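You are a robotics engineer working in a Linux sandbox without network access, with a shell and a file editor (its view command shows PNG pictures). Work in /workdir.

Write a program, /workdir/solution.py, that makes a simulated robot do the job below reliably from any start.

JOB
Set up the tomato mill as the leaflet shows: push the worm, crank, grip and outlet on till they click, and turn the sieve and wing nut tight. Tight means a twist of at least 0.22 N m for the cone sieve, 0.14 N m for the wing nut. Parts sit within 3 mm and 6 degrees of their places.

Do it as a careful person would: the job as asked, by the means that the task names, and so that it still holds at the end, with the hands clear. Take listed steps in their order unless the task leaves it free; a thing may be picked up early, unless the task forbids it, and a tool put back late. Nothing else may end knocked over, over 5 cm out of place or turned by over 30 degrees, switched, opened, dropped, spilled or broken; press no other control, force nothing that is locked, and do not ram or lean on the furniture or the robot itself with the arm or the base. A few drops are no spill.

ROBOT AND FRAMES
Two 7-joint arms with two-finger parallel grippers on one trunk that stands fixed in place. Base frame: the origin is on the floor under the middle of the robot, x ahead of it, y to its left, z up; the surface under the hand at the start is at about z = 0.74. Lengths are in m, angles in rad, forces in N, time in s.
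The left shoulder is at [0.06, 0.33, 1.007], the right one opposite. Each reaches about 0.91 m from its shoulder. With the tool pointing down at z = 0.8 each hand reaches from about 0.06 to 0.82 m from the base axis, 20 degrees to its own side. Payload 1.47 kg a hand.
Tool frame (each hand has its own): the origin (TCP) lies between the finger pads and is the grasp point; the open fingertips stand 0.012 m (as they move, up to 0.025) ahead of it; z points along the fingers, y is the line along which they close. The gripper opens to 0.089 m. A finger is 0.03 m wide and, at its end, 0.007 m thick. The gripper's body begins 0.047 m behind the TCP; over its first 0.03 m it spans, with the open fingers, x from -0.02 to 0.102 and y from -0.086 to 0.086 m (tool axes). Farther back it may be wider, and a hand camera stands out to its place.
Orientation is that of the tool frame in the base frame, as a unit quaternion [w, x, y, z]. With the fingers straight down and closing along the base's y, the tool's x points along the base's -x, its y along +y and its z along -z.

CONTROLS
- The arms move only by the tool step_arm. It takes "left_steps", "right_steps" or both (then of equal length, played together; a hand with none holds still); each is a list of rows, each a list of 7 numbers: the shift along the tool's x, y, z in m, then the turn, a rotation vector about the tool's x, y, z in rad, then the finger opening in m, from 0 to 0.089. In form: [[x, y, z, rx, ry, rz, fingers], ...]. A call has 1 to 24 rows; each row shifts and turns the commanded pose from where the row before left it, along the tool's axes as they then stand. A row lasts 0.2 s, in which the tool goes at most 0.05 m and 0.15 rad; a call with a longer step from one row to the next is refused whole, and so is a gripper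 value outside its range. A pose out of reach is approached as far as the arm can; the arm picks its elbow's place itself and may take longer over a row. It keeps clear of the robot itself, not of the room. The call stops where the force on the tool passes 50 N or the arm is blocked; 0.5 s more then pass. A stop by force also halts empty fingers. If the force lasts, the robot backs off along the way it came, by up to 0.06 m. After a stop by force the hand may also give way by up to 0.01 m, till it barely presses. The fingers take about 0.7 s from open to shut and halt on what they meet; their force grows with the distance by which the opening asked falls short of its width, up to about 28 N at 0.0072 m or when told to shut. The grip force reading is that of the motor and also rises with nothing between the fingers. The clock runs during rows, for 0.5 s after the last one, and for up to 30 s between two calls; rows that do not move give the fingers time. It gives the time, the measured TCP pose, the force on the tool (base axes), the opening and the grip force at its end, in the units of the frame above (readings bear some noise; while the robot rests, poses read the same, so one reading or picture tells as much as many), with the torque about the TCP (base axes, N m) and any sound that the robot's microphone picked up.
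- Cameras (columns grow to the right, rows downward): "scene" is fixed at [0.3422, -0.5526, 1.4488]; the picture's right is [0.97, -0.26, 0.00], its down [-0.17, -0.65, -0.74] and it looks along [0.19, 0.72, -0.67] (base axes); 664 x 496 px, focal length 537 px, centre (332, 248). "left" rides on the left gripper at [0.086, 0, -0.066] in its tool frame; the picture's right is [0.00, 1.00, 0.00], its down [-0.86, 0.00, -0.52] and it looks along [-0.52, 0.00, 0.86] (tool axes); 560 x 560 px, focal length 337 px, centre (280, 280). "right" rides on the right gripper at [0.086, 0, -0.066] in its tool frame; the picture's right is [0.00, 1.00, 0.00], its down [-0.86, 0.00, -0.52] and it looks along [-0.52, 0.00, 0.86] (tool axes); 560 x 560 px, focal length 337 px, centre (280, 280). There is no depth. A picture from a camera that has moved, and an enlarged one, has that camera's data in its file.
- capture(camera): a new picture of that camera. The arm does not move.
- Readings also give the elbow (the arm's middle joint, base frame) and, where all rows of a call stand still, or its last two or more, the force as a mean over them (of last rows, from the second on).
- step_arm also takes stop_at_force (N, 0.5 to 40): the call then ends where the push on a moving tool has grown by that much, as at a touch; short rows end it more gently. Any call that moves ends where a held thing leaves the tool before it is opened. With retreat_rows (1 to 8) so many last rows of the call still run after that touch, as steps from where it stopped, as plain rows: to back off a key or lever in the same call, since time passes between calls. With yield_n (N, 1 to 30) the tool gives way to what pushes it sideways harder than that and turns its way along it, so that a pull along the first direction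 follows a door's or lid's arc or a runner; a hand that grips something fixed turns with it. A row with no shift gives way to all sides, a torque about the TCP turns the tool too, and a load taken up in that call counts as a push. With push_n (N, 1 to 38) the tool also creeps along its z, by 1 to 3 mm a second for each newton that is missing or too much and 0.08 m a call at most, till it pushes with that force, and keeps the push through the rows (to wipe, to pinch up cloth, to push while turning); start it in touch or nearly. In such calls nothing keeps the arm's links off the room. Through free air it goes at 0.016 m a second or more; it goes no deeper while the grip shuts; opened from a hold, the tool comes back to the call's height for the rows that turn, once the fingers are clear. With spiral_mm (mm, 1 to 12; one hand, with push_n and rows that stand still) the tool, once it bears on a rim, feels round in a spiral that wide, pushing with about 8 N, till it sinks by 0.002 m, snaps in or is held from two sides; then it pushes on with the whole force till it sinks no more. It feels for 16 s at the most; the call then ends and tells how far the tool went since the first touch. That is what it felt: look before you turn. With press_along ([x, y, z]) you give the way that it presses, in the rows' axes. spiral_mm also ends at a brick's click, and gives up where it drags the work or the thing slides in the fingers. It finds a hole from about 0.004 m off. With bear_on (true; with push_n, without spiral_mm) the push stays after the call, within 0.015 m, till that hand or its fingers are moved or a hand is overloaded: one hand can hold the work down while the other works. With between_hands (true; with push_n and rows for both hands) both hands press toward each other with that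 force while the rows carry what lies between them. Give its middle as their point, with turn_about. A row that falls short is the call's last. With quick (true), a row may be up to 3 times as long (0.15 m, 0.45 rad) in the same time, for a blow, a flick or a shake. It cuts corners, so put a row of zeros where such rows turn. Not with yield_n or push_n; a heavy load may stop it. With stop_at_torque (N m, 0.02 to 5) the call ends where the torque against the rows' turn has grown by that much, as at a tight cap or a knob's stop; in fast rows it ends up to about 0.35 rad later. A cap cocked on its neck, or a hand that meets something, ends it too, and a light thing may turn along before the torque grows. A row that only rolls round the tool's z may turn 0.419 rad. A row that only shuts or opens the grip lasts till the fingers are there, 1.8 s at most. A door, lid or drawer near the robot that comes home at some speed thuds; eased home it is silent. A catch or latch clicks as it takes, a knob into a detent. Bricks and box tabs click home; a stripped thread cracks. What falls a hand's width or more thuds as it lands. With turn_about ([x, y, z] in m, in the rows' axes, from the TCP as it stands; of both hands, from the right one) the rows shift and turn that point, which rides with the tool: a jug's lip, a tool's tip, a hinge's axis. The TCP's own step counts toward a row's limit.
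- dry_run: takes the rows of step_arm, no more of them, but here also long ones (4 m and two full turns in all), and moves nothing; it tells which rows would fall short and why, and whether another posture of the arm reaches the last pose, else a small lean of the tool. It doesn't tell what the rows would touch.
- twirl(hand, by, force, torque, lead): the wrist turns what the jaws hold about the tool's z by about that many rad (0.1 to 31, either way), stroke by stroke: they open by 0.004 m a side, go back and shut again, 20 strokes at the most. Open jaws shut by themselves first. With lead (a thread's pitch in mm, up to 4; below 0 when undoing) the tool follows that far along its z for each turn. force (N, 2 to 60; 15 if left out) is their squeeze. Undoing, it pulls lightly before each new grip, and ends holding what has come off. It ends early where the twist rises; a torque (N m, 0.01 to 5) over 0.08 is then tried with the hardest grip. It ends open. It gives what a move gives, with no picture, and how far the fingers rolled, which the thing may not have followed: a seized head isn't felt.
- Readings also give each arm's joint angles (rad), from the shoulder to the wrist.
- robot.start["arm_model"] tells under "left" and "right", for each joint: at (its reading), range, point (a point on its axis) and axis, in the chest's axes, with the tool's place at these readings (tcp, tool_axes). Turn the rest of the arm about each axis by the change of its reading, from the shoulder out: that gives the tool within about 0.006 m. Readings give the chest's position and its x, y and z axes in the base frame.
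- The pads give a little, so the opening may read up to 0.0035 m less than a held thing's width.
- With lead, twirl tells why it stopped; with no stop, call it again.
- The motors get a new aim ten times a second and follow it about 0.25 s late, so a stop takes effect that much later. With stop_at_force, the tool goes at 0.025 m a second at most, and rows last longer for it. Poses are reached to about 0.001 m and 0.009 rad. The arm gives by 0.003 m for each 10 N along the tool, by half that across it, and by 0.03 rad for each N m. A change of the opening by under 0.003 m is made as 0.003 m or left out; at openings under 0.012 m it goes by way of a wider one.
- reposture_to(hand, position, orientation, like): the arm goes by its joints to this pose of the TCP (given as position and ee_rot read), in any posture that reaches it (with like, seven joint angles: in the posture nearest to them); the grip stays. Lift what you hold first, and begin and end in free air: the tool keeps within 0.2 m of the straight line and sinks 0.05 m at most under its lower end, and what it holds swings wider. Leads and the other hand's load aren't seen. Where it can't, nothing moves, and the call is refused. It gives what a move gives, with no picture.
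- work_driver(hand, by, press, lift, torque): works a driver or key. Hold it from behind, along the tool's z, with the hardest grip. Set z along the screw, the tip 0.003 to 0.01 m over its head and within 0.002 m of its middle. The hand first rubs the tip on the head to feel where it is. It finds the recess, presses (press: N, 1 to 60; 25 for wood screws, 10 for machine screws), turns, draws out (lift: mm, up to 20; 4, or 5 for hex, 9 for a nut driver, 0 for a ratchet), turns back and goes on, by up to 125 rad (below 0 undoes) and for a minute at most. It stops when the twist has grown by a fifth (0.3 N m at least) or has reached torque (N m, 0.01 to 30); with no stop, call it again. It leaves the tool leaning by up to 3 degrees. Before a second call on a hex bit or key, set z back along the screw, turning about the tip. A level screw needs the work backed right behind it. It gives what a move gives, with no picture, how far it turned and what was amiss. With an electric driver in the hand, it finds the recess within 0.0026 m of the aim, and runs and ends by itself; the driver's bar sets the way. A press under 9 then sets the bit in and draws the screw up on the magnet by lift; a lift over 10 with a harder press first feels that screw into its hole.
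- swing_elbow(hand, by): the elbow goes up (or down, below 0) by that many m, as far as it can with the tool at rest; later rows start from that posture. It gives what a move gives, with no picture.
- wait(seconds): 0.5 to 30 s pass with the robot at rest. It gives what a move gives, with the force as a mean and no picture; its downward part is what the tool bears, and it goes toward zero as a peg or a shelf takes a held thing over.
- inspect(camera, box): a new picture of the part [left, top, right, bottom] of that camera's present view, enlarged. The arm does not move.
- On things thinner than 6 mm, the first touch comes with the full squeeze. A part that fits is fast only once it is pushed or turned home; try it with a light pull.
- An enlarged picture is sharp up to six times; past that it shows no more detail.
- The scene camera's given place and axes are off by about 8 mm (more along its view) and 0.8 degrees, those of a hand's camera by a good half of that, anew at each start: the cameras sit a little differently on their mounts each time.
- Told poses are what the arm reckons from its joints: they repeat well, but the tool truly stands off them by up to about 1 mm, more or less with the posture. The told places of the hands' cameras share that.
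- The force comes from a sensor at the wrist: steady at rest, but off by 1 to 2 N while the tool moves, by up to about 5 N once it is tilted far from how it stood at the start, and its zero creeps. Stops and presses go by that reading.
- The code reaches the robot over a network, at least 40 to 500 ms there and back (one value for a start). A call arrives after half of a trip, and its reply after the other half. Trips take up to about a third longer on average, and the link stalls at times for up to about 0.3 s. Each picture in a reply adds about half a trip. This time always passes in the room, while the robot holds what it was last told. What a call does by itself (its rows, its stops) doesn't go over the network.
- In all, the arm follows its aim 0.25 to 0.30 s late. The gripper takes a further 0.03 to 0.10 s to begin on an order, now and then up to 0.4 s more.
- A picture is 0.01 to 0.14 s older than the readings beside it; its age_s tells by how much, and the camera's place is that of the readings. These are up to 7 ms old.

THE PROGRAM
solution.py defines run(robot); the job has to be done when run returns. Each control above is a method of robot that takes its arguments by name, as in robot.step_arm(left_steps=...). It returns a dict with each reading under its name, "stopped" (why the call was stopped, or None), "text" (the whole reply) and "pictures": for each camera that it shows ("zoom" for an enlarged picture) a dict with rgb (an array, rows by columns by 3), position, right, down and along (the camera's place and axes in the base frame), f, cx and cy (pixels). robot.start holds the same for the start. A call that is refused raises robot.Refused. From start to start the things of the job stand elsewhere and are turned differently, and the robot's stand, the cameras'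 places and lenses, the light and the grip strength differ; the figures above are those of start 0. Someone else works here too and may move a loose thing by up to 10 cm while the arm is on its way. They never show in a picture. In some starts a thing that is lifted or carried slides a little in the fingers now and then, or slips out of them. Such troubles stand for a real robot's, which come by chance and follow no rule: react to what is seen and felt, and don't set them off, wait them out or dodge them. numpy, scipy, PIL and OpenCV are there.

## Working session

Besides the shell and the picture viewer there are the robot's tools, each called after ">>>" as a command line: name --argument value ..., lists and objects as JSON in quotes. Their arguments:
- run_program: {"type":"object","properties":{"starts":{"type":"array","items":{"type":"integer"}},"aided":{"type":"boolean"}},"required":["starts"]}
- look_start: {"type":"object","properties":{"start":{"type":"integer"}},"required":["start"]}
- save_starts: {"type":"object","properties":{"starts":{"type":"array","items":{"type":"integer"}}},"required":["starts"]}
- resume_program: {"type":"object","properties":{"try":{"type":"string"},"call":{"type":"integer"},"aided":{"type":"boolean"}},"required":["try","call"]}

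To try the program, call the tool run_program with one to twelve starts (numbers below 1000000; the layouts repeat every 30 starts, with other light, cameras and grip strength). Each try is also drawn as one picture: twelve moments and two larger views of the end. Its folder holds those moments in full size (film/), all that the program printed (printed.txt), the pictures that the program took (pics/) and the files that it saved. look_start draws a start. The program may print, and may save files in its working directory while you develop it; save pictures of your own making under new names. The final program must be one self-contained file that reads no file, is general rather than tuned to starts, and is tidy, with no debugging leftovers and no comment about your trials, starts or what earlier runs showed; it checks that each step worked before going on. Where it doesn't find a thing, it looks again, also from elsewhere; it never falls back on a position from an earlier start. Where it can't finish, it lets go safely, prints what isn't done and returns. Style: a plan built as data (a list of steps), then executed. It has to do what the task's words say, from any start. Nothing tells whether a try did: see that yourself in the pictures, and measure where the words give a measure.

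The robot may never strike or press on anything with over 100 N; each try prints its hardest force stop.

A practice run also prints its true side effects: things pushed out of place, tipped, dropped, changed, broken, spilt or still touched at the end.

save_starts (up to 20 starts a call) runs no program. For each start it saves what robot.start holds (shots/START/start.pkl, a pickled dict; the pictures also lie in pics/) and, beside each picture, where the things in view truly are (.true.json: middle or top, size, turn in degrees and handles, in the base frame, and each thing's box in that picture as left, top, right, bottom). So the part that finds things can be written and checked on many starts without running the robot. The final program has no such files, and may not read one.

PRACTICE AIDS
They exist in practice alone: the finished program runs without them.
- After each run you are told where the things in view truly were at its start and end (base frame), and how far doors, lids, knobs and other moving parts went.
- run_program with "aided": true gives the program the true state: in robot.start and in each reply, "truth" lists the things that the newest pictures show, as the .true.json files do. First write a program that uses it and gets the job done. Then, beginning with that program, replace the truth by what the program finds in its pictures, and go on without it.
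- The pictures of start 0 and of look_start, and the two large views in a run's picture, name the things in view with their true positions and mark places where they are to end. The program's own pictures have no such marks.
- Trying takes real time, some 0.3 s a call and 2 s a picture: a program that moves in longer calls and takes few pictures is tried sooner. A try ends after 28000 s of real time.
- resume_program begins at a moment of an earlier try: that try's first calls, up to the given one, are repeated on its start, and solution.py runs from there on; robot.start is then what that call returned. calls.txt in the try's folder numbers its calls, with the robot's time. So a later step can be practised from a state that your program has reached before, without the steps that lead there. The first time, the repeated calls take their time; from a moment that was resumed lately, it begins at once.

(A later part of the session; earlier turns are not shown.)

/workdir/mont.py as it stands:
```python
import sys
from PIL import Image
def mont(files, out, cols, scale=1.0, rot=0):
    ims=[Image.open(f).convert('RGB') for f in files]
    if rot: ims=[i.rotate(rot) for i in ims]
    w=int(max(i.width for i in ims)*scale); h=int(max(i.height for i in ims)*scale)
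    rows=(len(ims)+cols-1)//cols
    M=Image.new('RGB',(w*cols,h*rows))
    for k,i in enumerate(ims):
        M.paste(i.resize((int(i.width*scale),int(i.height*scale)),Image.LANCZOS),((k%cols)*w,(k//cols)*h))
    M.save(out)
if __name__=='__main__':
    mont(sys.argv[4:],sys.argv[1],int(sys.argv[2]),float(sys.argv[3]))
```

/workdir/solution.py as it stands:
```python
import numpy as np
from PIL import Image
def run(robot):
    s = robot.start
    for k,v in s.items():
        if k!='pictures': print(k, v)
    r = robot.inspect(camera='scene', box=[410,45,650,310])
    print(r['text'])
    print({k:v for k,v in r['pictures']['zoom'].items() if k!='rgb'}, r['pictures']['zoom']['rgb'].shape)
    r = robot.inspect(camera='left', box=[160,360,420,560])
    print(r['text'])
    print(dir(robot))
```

View /workdir/v/m1.png

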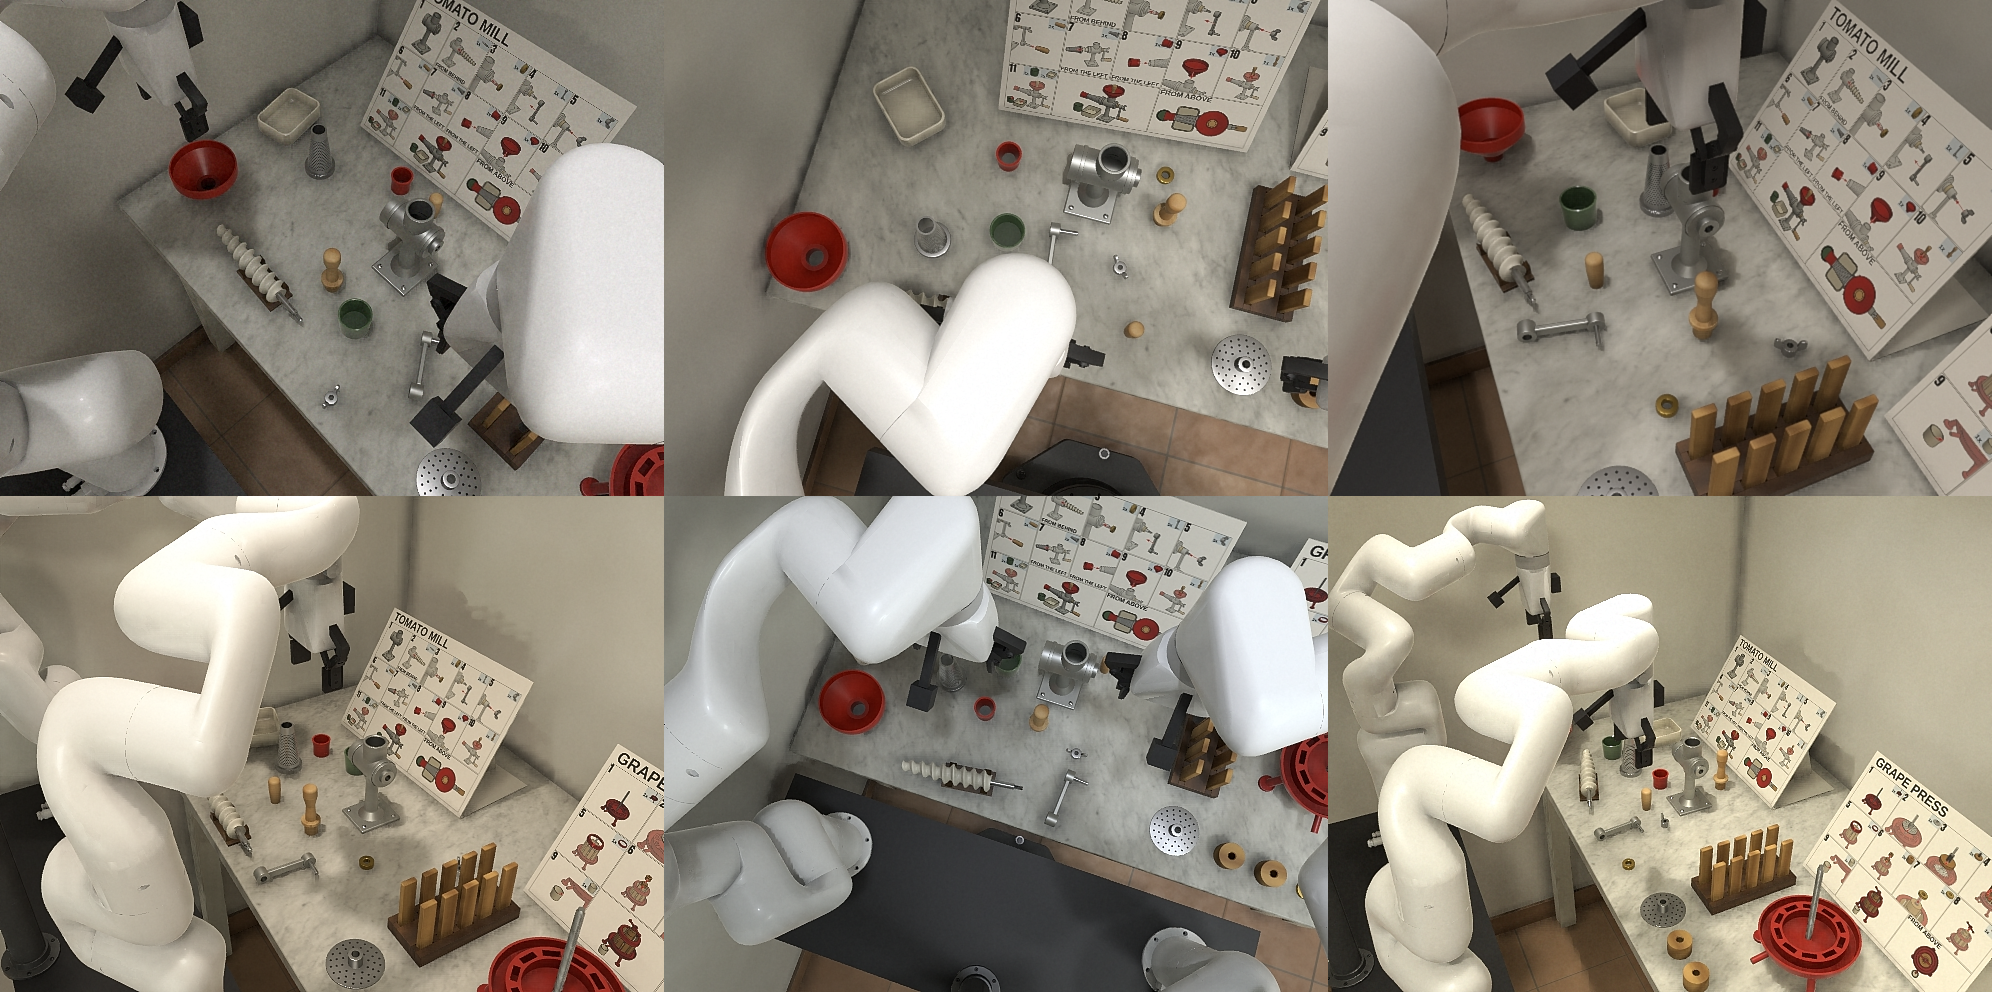

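```bash
cd /workdir; cat > lib0.py <<'EOF'
import numpy as np, pickle
from scipy.spatial.transform import Rotation as Rot
def q2R(q): return Rot.from_quat([q[1],q[2],q[3],q[0]]).as_matrix()
def unit(v): v=np.asarray(v,float); return v/np.linalg.norm(v)
def rv(v): return Rot.from_rotvec(v).as_matrix()
def Rz(a): return rv([0,0,a])
def frame(z,x):
    z=unit(z); x=np.asarray(x,float); x=unit(x-z*(x@z)); return np.column_stack([x,np.cross(z,x),z])
CAMP=np.array([0.086,0,-0.066]); CA=np.arcsin(0.517)
RC=np.column_stack([[0,1,0],[-np.cos(CA),0,-np.sin(CA)],[-np.sin(CA),0,np.cos(CA)]])
def proj(p,P):
    d=np.asarray(P,float)-p['position']; z=d@p['along']
    return np.stack([p['cx']+p['f']*(d@p['right'])/z,p['cy']+p['f']*(d@p['down'])/z],-1)
class B:
    def __init__(s,robot):
        s.r=robot; s.last=robot.start; s.grip={h:0.089 for h in('left','right')}
    def pose(s,h): return np.array(s.last[h+'_position']),q2R(s.last[h+'_ee_rot'])
    def rows(s,h,p,R,g,sp=0.045,sr=0.14):
        p0,R0=s.pose(h); w=Rot.from_matrix(R0.T@R).as_rotvec()
        n=int(max(1,np.ceil(np.linalg.norm(p-p0)/sp),np.ceil(np.linalg.norm(w)/sr)))
        return [[*map(float,(R0@rv(w*i/n)).T@((p-p0)/n)),*map(float,w/n),g] for i in range(n)]
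    def go(s,h,p,R,g=None,sp=0.045,sr=0.14,**kw):
        if g is not None: s.grip[h]=g
        p=np.array(p,float)
        rows=s.rows(h,p,R,s.grip[h],sp,sr)
        for i in range(0,len(rows),24):
            s.last=s.r.step_arm(**{h+'_steps':rows[i:i+24]},**kw)
            if s.last['stopped']: print('STOP',s.last['stopped']); break
        p1,R1=s.pose(h)
        print(h,'at',p1,'err',np.round((p1-p)*1000,1),np.round(Rot.from_matrix(R1@R.T).as_rotvec(),3),s.last[h+'_joint angles'],list(s.last['pictures']))
        return s.last
    def campose(s,target,along,down,dist):
        a=unit(along); d=np.array(down,float); d=unit(d-a*(d@a)); C=np.column_stack([np.cross(d,a),d,a])
        R=C@RC.T; return np.array(target)-a*dist-R@CAMP,R
    def zoom(s,cam,pic,P,rad):
        c=proj(pic,P); z=(np.array(P)-pic['position'])@pic['along']; r=rad*pic['f']/z
        box=[int(max(0,c[0]-r)),int(max(0,c[1]-r)),int(min(pic['rgb'].shape[1],c[0]+r)),int(min(pic['rgb'].shape[0],c[1]+r))]
        return s.r.inspect(camera=cam,box=box)['pictures']['zoom']
EOF
cat > e1.py <<'EOF'
def run(robot):
    b=B(robot)
    p,R=b.campose([0.87,0.19,0.93],[0.8,0,-0.6],[0.6,0,0.8],0.36)
    r=b.go('left',p,R)
    print(r['text'])
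    r=robot.capture(camera='left'); print(r['text'], r.keys())
    for y in (20,130,240):
        for x in (100,220,340):
            robot.inspect(camera='left',box=[x,y,x+150,y+150])
    r=robot.dry_run(left_steps=[[0,0,0.8,0,0,0,0.05]]); print(r)
EOF
cat lib0.py e1.py > solution.py
```

```text
(no output)
```

>>> run_program --starts '[0]' --aided true

```text
start 0: the program ran to its end; ended at 6 s after 12 calls; force stops 0; side effects: none; picture: runs/003_start0/film.png
truly, at the start (base frame, m): brass bush middle [0.642, -0.152, 0.745], turned -152.0 degrees; red hopper middle [0.436, 0.39, 0.778], turned 28.0 degrees; beech pusher middle [0.498, -0.118, 0.796], turned 177.0 degrees; sauce dish middle [0.657, 0.298, 0.758], turned 63.0 degrees; skin cup middle [0.721, 0.121, 0.763], turned 150.0 degrees; white worm middle [0.431, 0.171, 0.766], turned 88.0 degrees; cone sieve middle [0.515, 0.238, 0.794], turned 110.0 degrees; skin outlet middle [0.631, 0.141, 0.759], turned -26.0 degrees; mill crank middle [0.501, -0.019, 0.752], turned -9.0 degrees; wing nut middle [0.377, -0.178, 0.753], turned 72.0 degrees; crank grip middle [0.706, -0.129, 0.768], turned -20.0 degrees; oak stave middle [0.545, -0.249, 0.801], turned -180.0 degrees; worm rest middle [0.43, 0.16, 0.751], turned -92.0 degrees
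truly, at the end (base frame, m): brass bush middle [0.642, -0.152, 0.745], turned -152.0 degrees; red hopper middle [0.436, 0.39, 0.778], turned 28.0 degrees; beech pusher middle [0.498, -0.118, 0.796], turned 177.0 degrees; sauce dish middle [0.657, 0.298, 0.758], turned 63.0 degrees; skin cup middle [0.721, 0.121, 0.763], turned 150.0 degrees; white worm middle [0.431, 0.171, 0.766], turned 88.0 degrees; cone sieve middle [0.515, 0.238, 0.794], turned 110.0 degrees; skin outlet middle [0.631, 0.141, 0.759], turned -26.0 degrees; mill crank middle [0.501, -0.019, 0.752], turned -9.0 degrees; wing nut middle [0.377, -0.178, 0.753], turned 72.0 degrees; crank grip middle [0.706, -0.129, 0.768], turned -20.0 degrees; tomato mill leaflet middle [0.889, 0.179, 0.873], turned -88.0 degrees; oak stave middle [0.545, -0.249, 0.801], turned -180.0 degrees
485, 1.759, -0.199, 1.763, -2.398]
right_elbow: [0.057, -0.4129, 1.2929]
left joints allow a turn about the tool's z of: [0.175, -6.283]
chest position: [0.0, 0.0, 1.007]
chest axes: [[1.0, 0.0, 0.0], [0.0, 1.0, 0.0], [0.0, 0.0, 1.0]]
taken dict_keys(['stopped', 'text', 'taken', 'truth', 'pictures'])
{'stopped': None, 'text': 'left hand would fall short: row 1 (row 1: the arm is stretched; short by 0.359 m and 0.0 rad; no clear posture reaches the last pose from here)', 'left hand would fall short': 'row 1 (row 1: the arm is stretched; short by 0.359 m and 0.0 rad; no clear posture reaches the last pose from here)', 'truth': [{'name': 'brass bush', 'centre': [0.642, -0.152, 0.745], 'size': [0.028, 0.028, 0.01], 'yaw': -152.0, 'tilt': 0, 'foot_top_z': [0.74, 0.75]}, {'name': 'red hopper', 'centre': [0.436, 0.39, 0.778], 'size': [0.124, 0.124, 0.076], 'yaw': 28.0, 'tilt': 0, 'foot_top_z': [0.74, 0.816]}, {'name': 'beech pusher',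 'centre': [0.498, -0.118, 0.796], 'size': [0.038, 0.038, 0.113], 'yaw': 177.0, 'tilt': 0, 'foot_top_z': [0.74, 0.853]}, {'name': 'sauce dish', 'centre': [0.657, 0.298, 0.758], 'size': [0.085, 0.115, 0.036], 'yaw': 63.0, 'tilt': 0, 'foot_top_z': [0.74, 0.776]}, {'name': 'skin cup', 'centre': [0.721, 0.121, 0.763], 'size': [0.056, 0.055, 0.046], 'yaw': 150.0, 'tilt': 0, 'foot_top_z': [0.74, 0.786]}, {'name': 'white worm', 'centre': [0.431, 0.171, 0.766], 'size': [0.04, 0.04, 0.233], 'yaw': 88.0, 'tilt': 90, 'foot_top_z': [0.746, 0.787]}, {'name': 'cone sieve', 'centre': [0.515, 0.238, 0.794], 'size': [0.06, 0.06, 0.109], 'yaw': 110.0, 'tilt': 0, 'foot_top_z': [0.74, 0.849]}, {'name': 'skin outlet', 'centre': [0.631, 0.141, 0.759], 'size': [0.042, 0.042, 0.038], 'yaw': -26.0, 'tilt': 0, 'foot_top_z': [0.74, 0.778]}, {'name': 'mill crank', 'centre': [0.501, -0.019, 0.752], 'size': [0.115, 0.025, 0.05], 'yaw': -9.0, 'tilt': 91, 'foot_top_z': [0.739, 0.765]}, {'name': 'wing nut', 'centre': [0.377, -0.178, 0.753], 'size': [0.042, 0.02, 0.025], 'yaw': 72.0, 'tilt': 0, 'foot_top_z': [0.74, 0.765]}, {'name': 'crank grip', 'centre': [0.706, -0.129, 0.768], 'size': [0.025, 0.025, 0.057], 'yaw': -20.0, 'tilt': 0, 'foot_top_z': [0.74, 0.797]}, {'name': 'tomato mill leaflet', 'centre': [0.889, 0.179, 0.873], 'size': [0.42, 0.193, 0.265], 'yaw': -88.0, 'tilt': 0, 'foot_top_z': [0.74, 1.005]}, {'name': 'oak stave', 'centre': [0.545, -0.249, 0.801], 'size': [0.026, 0.01, 0.11], 'yaw': -180.0, 'tilt': 0, 'foot_top_z': [0.746, 0.856]}], 'pictures': {}}
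```

```bash
cd /workdir; head -32 runs/003_start0/printed.txt | cut -c1-300; ls runs/003_start0/pics/*.png; python3 - <<'EOF'
from mont import mont
import glob
mont(sorted(glob.glob('runs/003_start0/pics/*zoom.png'))[::-1],'v/m1.png',3,1.0,180)
EOF
```

```text
left at [0.6865 0.19   1.1182] err [0.  0.  1.2] [ 0.001 -0.    -0.004] [0.51, 0.298, -0.323, 1.375, 0.012, 1.107, -2.929] []
t: 3.1
left_position: [0.6865, 0.19, 1.1182]
left_ee_rot: [0.191, 0.002, 0.982, 0.0]
left_contact_force: [0.0, -0.3, -0.1]
left_wrist_torque: [0.05, -0.02, 0.02]
left_finger_gap: 0.0889
left_gripper_force: 0.0
left_joint angles: [0.51, 0.298, -0.323, 1.375, 0.012, 1.107, -2.929]
left_elbow: [0.1851, 0.279, 1.2721]
right_position: [0.36, -0.1548, 1.1858]
right_ee_rot: [0.0, 0.0, 1.0, 0.0]
right_contact_force: [-0.1, 0.1, 0.1]
right_wrist_torque: [-0.01, -0.02, 0.0]
right_finger_gap: 0.0889
right_gripper_force: 0.1
right_joint angles: [1.229, -0.428, -0.485, 1.759, -0.199, 1.763, -2.398]
right_elbow: [0.057, -0.4129, 1.2929]
left joints allow a turn about the tool's z of: [0.175, -6.283]
chest position: [0.0, 0.0, 1.007]
chest axes: [[1.0, 0.0, 0.0], [0.0, 1.0, 0.0], [0.0, 0.0, 1.0]]
taken dict_keys(['stopped', 'text', 'taken', 'truth', 'pictures'])
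{'stopped': None, 'text': 'left hand would fall short: row 1 (row 1: the arm is stretched; short by 0.359 m and 0.0 rad; no clear posture reaches the last pose from here)', 'left hand would fall short': 'row 1 (row 1: the arm is stretched; short by 0.359 m and 0.0 rad; no clear posture reaches the l
runs/003_start0/pics/000_left.png
runs/003_start0/pics/000_right.png
runs/003_start0/pics/000_scene.png
runs/003_start0/pics/002_left.png
runs/003_start0/pics/003_zoom.png
runs/003_start0/pics/004_zoom.png
runs/003_start0/pics/005_zoom.png
runs/003_start0/pics/006_zoom.png
runs/003_start0/pics/007_zoom.png
runs/003_start0/pics/008_zoom.png
runs/003_start0/pics/009_zoom.png
runs/003_start0/pics/011_zoom.png
runs/003_start0/pics/012_zoom.png
```

View /workdir/v/m1.png

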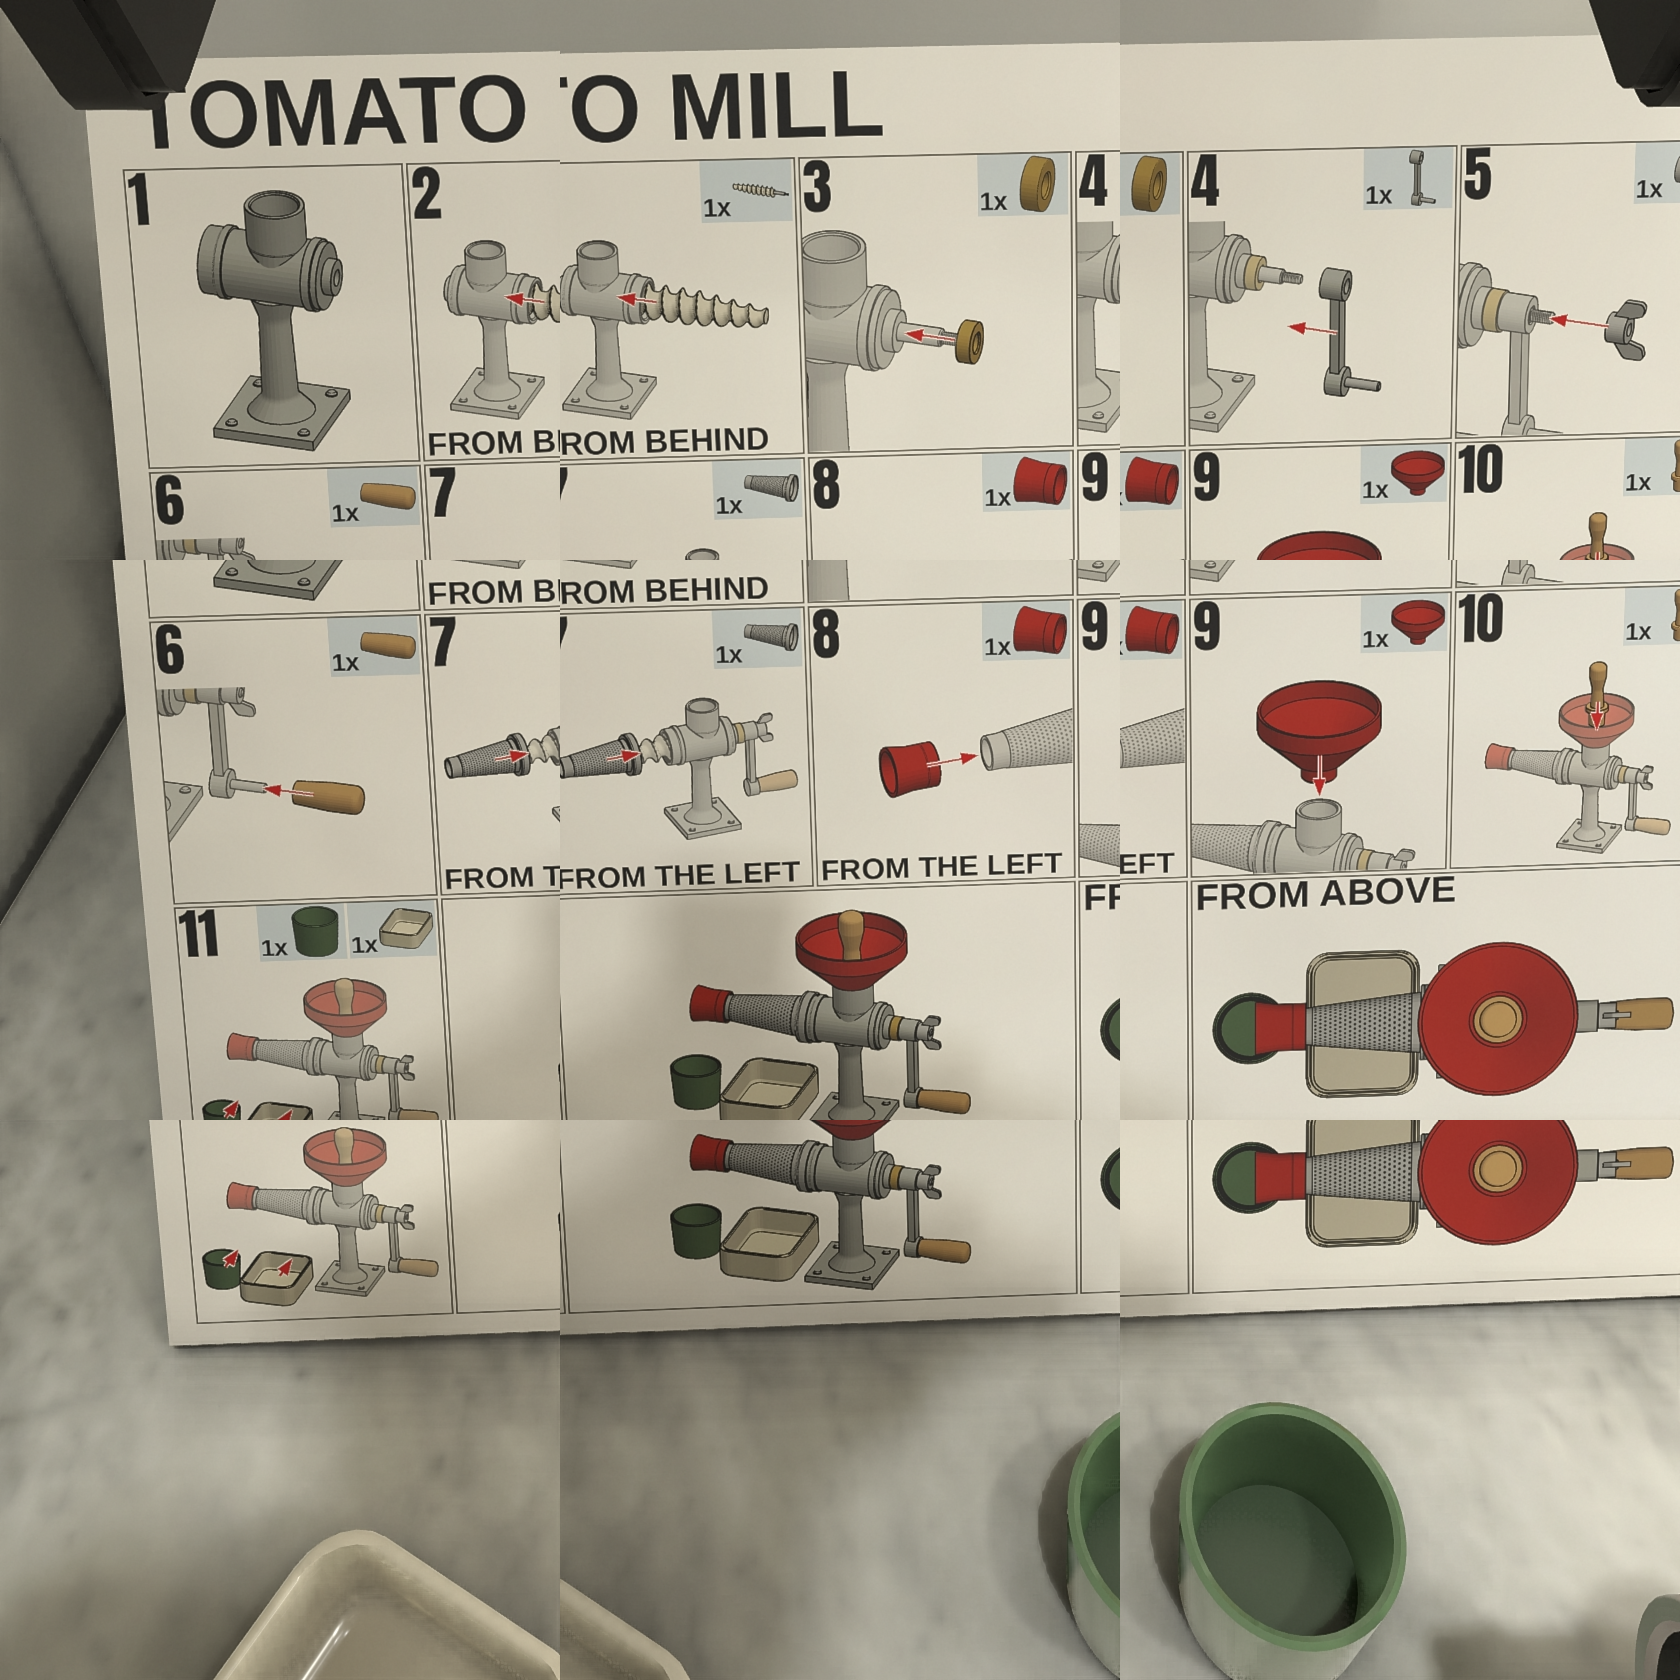

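```bash
cd /workdir; cat > e1.py <<'EOF'
import sys
def run(robot):
    sys.stdout=open('log.txt','w',buffering=1)
    b=B(robot)
    T={t['name']:np.array(t['centre']) for t in robot.start['truth']}
    out=[]
    def shot(h,tgt,along,down,dist,zs=()):
        p,R=b.campose(tgt,along,down,dist)
        r=b.go(h,p,R)
        pic=robot.capture(camera=h)['pictures'][h]
        st={k:v for k,v in r.items() if k not in('pictures','truth')}
        out.append((h,'full',pic,st))
        for n,P,rad in zs:
            try: out.append((h,n,b.zoom(h,pic,P,rad),st))
            except Exception as e: print(n,e)
    M=np.array([0.635,0.04,0.88])
    shot('left',[0.84,0.15,0.80],[0.75,0,-0.66],[0.6,0,0.8],0.40,[('above',[0.82,0.05,0.785],0.085),('final',[0.82,0.21,0.785],0.07)])
    shot('left',[0.5,0.2,0.76],[0,0,-1],[1,0,0],0.36,[('worm',T['white worm'],0.125),('wshaft',[0.428,0.09,0.766],0.05),('wtip',[0.433,0.24,0.766],0.06),('sieve',T['cone sieve'],0.05),('dish',T['sauce dish'],0.08)])
    shot('left',M,[0,0,-1],[1,0,0],0.25,[('mill',M,0.07)])
    shot('left',M,[0.5,0,-0.86],[1,0,0],0.3,[('mill',M-[0,0,0.04],0.09)])
    shot('left',[0.6,0.1,0.8],[0.9,0,-0.4],[0,0,1],0.36,[('mill',M-[0,0,0.04],0.11),('millhead',M,0.065),('outlet',T['skin outlet'],0.04),('sieve',T['cone sieve'],0.07),('cup',T['skin cup'],0.05),('dish',T['sauce dish'],0.08),('pusher',T['beech pusher'],0.08)])
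    shot('left',[0.5,0.3,0.8],[0.5,0,-0.86],[1,0,0],0.35)
    shot('left',M,[0.4,-0.5,-0.7],[0,0,1],0.3,[('mill',M,0.07)])
    shot('left',M,[0.05,-0.9,-0.35],[0,0,1],0.27,[('mill',M,0.06)])
    shot('left',M,[0.03,-1,0.0],[0,0,1],0.24,[('mill',M,0.04)])
    shot('left',M,[0.4,-0.5,-0.7],[0,0,1],0.3)
    shot('left',[0.5,0.3,0.8],[0.5,0,-0.86],[1,0,0],0.4)
    shot('right',[0.5,-0.1,0.76],[0,0,-1],[1,0,0],0.3,[('crank',T['mill crank'],0.07),('nut',T['wing nut'],0.035),('bush',T['brass bush'],0.035)])
    shot('right',[0.5,-0.1,0.76],[0.8,0,-0.6],[1,0,0],0.3,[('crank',T['mill crank'],0.07),('nut',T['wing nut'],0.035),('bush',T['brass bush'],0.035),('grip',T['crank grip'],0.05),('pusher',T['beech pusher'],0.07)])
    shot('right',[0.5,-0.1,0.8],[0.4,0.4,-0.8],[0,0,1],0.33)
    shot('right',[0.45,0.0,0.76],[0,0.75,-0.66],[0,0,1],0.3,[('crank',T['mill crank'],0.07),('crankhub',[0.457,-0.0,0.752],0.03),('wshaft',[0.428,0.08,0.766],0.04),('nut',T['wing nut'],0.035),('hopper',T['red hopper'],0.08)])
    shot('right',M,[0,0.9,-0.4],[0,0,1],0.27,[('mill',M,0.06)])
    shot('right',M,[0.5,0.5,-0.7],[0,0,1],0.3,[('mill',M,0.07)])
    pickle.dump(out,open('survey.pkl','wb'))
EOF
cat lib0.py e1.py > solution.py
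```

```text
(no output)
```

>>> run_program --starts '[0]' --aided true

```text
start 0: the program ran to its end; ended at 44 s after 68 calls; force stops 0; side effects: none; picture: runs/004_start0/film.png
truly, at the start (base frame, m): brass bush middle [0.642, -0.152, 0.745], turned -152.0 degrees; red hopper middle [0.436, 0.39, 0.778], turned 28.0 degrees; beech pusher middle [0.498, -0.118, 0.796], turned 177.0 degrees; sauce dish middle [0.657, 0.298, 0.758], turned 63.0 degrees; skin cup middle [0.721, 0.121, 0.763], turned 150.0 degrees; white worm middle [0.431, 0.171, 0.766], turned 88.0 degrees; cone sieve middle [0.515, 0.238, 0.794], turned 110.0 degrees; skin outlet middle [0.631, 0.141, 0.759], turned -26.0 degrees; mill crank middle [0.501, -0.019, 0.752], turned -9.0 degrees; wing nut middle [0.377, -0.178, 0.753], turned 72.0 degrees; crank grip middle [0.706, -0.129, 0.768], turned -20.0 degrees; oak stave middle [0.545, -0.249, 0.801], turned -180.0 degrees; worm rest middle [0.43, 0.16, 0.751], turned -92.0 degrees
truly, at the end (base frame, m): brass bush middle [0.642, -0.152, 0.745], turned -152.0 degrees; red hopper middle [0.436, 0.39, 0.778], turned 28.0 degrees; beech pusher middle [0.498, -0.118, 0.796], turned 177.0 degrees; sauce dish middle [0.657, 0.298, 0.758], turned 63.0 degrees; skin cup middle [0.721, 0.121, 0.763], turned 150.0 degrees; white worm middle [0.431, 0.171, 0.766], turned 88.0 degrees; cone sieve middle [0.515, 0.238, 0.794], turned 110.0 degrees; skin outlet middle [0.631, 0.141, 0.759], turned -26.0 degrees; mill crank middle [0.501, -0.019, 0.752], turned -9.0 degrees; wing nut middle [0.377, -0.178, 0.753], turned 72.0 degrees; crank grip middle [0.706, -0.129, 0.768], turned -20.0 degrees; worm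 rest middle [0.43, 0.16, 0.751], turned -92.0 degrees; oak stave middle [0.545, -0.249, 0.801], turned -180.0 degrees; oak stave middle [0.585, -0.249, 0.801], turned -180.0 degrees; oak stave middle [0.625, -0.249, 0.801], turned -180.0 degrees; oak stave middle [0.665, -0.249, 0.801], turned -180.0 degrees
```

```bash
cd /workdir; ls runs/004_start0; cat runs/004_start0/log.txt; python3 -c "import cv2,scipy,numpy;print(cv2.__version__,scipy.__version__,numpy.__version__)"; pip list 2>/dev/null
```

```text
calls.txt
film
film.png
log.txt
pics
printed.txt
solution.py
survey.pkl
left at [0.6416 0.1497 1.028 ] err [ 0.  -0.3  0.8] [-0.002  0.005 -0.002] [0.579, 0.234, -0.279, 1.677, -0.031, 0.949, -2.813] []
left at [0.5393 0.1997 1.0187] err [-0.2 -0.3 -0.3] [ 0.004 -0.007 -0.001] [0.344, 0.593, -0.225, 1.073, 0.204, 2.018, -2.981] []
left at [0.571  0.1625 1.0204] err [-103.5  122.5   -8.6] [-0.002 -0.005  0.001] [0.267, 0.998, -0.122, 0.361, 0.26, 2.306, -2.843] []
left at [0.5693 0.0418 1.0719] err [ 0.2  1.8 -0. ] [0.004 0.007 0.006] [0.522, 0.433, -0.016, 1.161, 0.016, 1.571, -2.627] []
left at [0.3803 0.0988 0.9401] err [ 1.  -1.2 -1.2] [-0.    -0.005 -0.006] [0.506, -0.485, 0.239, 2.747, -0.653, 0.487, -1.876] []
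STOP stopped in row 3 (left hand): the arm was blocked (forearm on something outside); the commanded pose is now the measured one
left at [0.3873 0.1325 0.9545] err [ -21.7 -167.5  -80.6] [ 0.004 -0.532 -0.002] [0.513, -0.553, 0.14, 2.74, -0.436, 0.576, -2.175] []
STOP stopped in row 6 (left hand): the arm was blocked; the commanded pose is now the measured one
left at [0.5016 0.1268 1.0191] err [-67.7   4.6 -34.4] [-0.054 -0.116  0.341] [1.218, -0.274, -0.73, 2.204, -0.26, 0.834, -3.079] []
STOP stopped in row 2 (left hand): the arm was blocked (forearm on something outside); the commanded pose is now the measured one
left at [0.5031 0.1275 1.0176] err [-124.   -55.6   39.6] [0.325 0.14  0.956] [1.243, -0.276, -0.754, 2.204, -0.276, 0.831, -3.075] []
STOP stopped in row 2 (left hand): the arm was blocked (forearm on something outside); the commanded pose is now the measured one
left at [0.5044 0.1281 1.0164] err [-126.4  -50.9   96.9] [0.663 0.323 0.954] [1.264, -0.274, -0.777, 2.203, -0.284, 0.829, -3.077] []
STOP stopped in row 2 (left hand): the arm was blocked (forearm on something outside); the commanded pose is now the measured one
left at [0.5053 0.1163 1.0171] err [-64.   -5.9 -36.4] [-0.036 -0.125  0.32 ] [1.307, -0.248, -0.796, 2.176, -0.281, 0.838, -3.068] []
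STOP stopped in row 2 (left hand): the arm was blocked (forearm on something outside); the commanded pose is now the measured one
left at [0.4975 0.1258 1.02  ] err [ 113.7 -174.2  -58.4] [-0.029 -0.317 -0.547] [1.283, -0.281, -0.77, 2.183, -0.309, 0.885, -3.023] []
right at [ 0.5391 -0.0999  0.9587] err [-0.4  0.1 -0.3] [-0.001 -0.     0.004] [0.696, 0.799, -0.639, 1.014, 0.532, 1.986, -2.972] []
right at [ 0.3643 -0.0987  0.9113] err [-0.2  1.3  0.3] [ 0.001 -0.003 -0.004] [1.229, -0.433, -0.48, 2.667, -0.745, 0.71, -1.836] []
right at [ 0.4295 -0.1712  1.0093] err [ 0.2 -0.5 -0.5] [ 0.001  0.005 -0.003] [1.625, -0.646, -0.995, 2.21, -0.545, 1.288, -3.058] []
right at [ 0.4426 -0.1391  0.9496] err [ -7.4 -15.8  28.5] [-0.064  0.038 -0.255] [2.473, -2.025, -0.815, 2.215, -1.524, 2.189, -3.061] []
right at [ 0.444  -0.1386  0.9515] err [-191.   -40.2  -33.2] [-0.37   0.076 -0.25 ] [2.478, -2.012, -0.815, 2.208, -1.522, 2.189, -3.061] []
right at [ 0.5558 -0.041   1.0489] err [ 1.2 -0.6  0.8] [ 0.006  0.002 -0.005] [2.758, -1.475, -0.951, 1.609, -1.553, 1.96, -2.681] []
4.12.0 1.16.1 2.3.5
```

View /workdir/runs/004_start0/film.png

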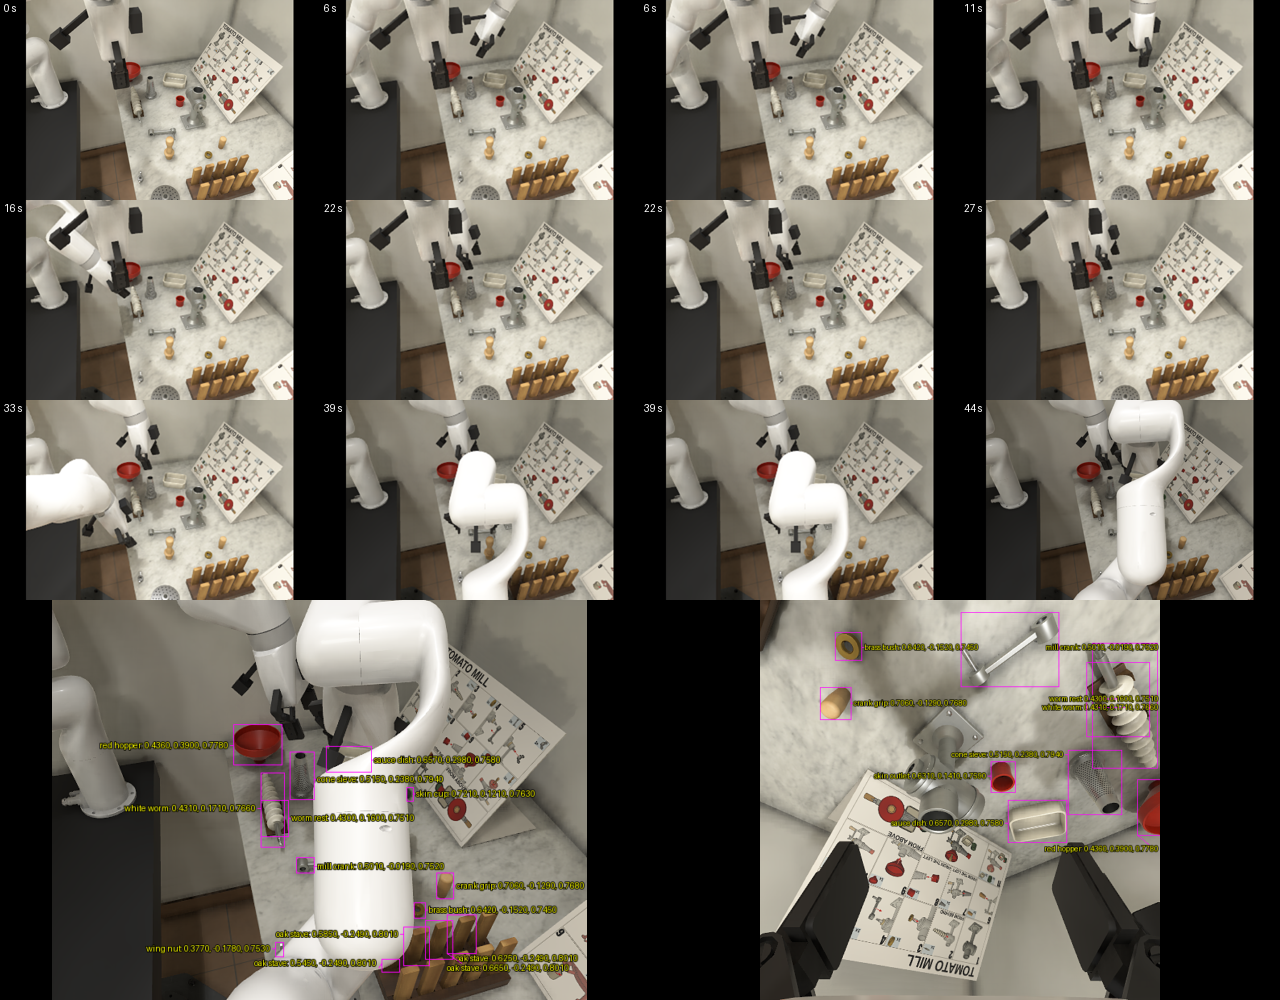

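```bash
cd /workdir; cat runs/004_start0/printed.txt; cat >> mont.py <<'EOF'
def marr(arrs,out,cols,scale=1.0,labels=None):
    from PIL import ImageDraw
    ims=[Image.fromarray(a) for a in arrs]
    w=int(max(i.width for i in ims)*scale); h=int(max(i.height for i in ims)*scale)
    rows=(len(ims)+cols-1)//cols
    M=Image.new('RGB',(w*cols,h*rows))
    for k,i in enumerate(ims):
        M.paste(i.resize((int(i.width*scale),int(i.height*scale)),Image.LANCZOS),((k%cols)*w,(k//cols)*h))
        if labels: ImageDraw.Draw(M).text(((k%cols)*w+3,(k//cols)*h+3),str(labels[k]),fill=(255,255,0),stroke_width=1,stroke_fill=(0,0,0),font_size=14)
    M.save(out)
EOF
python3 - <<'EOF'
import pickle
from mont import *
S=pickle.load(open('runs/004_start0/survey.pkl','rb'))
Z=[(i,s) for i,s in enumerate(S) if s[1]!='full']
marr([s[2]['rgb'] for i,s in Z[:16]],'v/m1.png',4,0.9,[f'{i} {s[1]}' for i,s in Z[:16]])
Z=Z[19:]
marr([s[2]['rgb'] for i,s in Z[:16]],'v/m2.png',4,0.9,[f'{i} {s[1]}' for i,s in Z[:16]])
EOF
```

```text
(no output)
```

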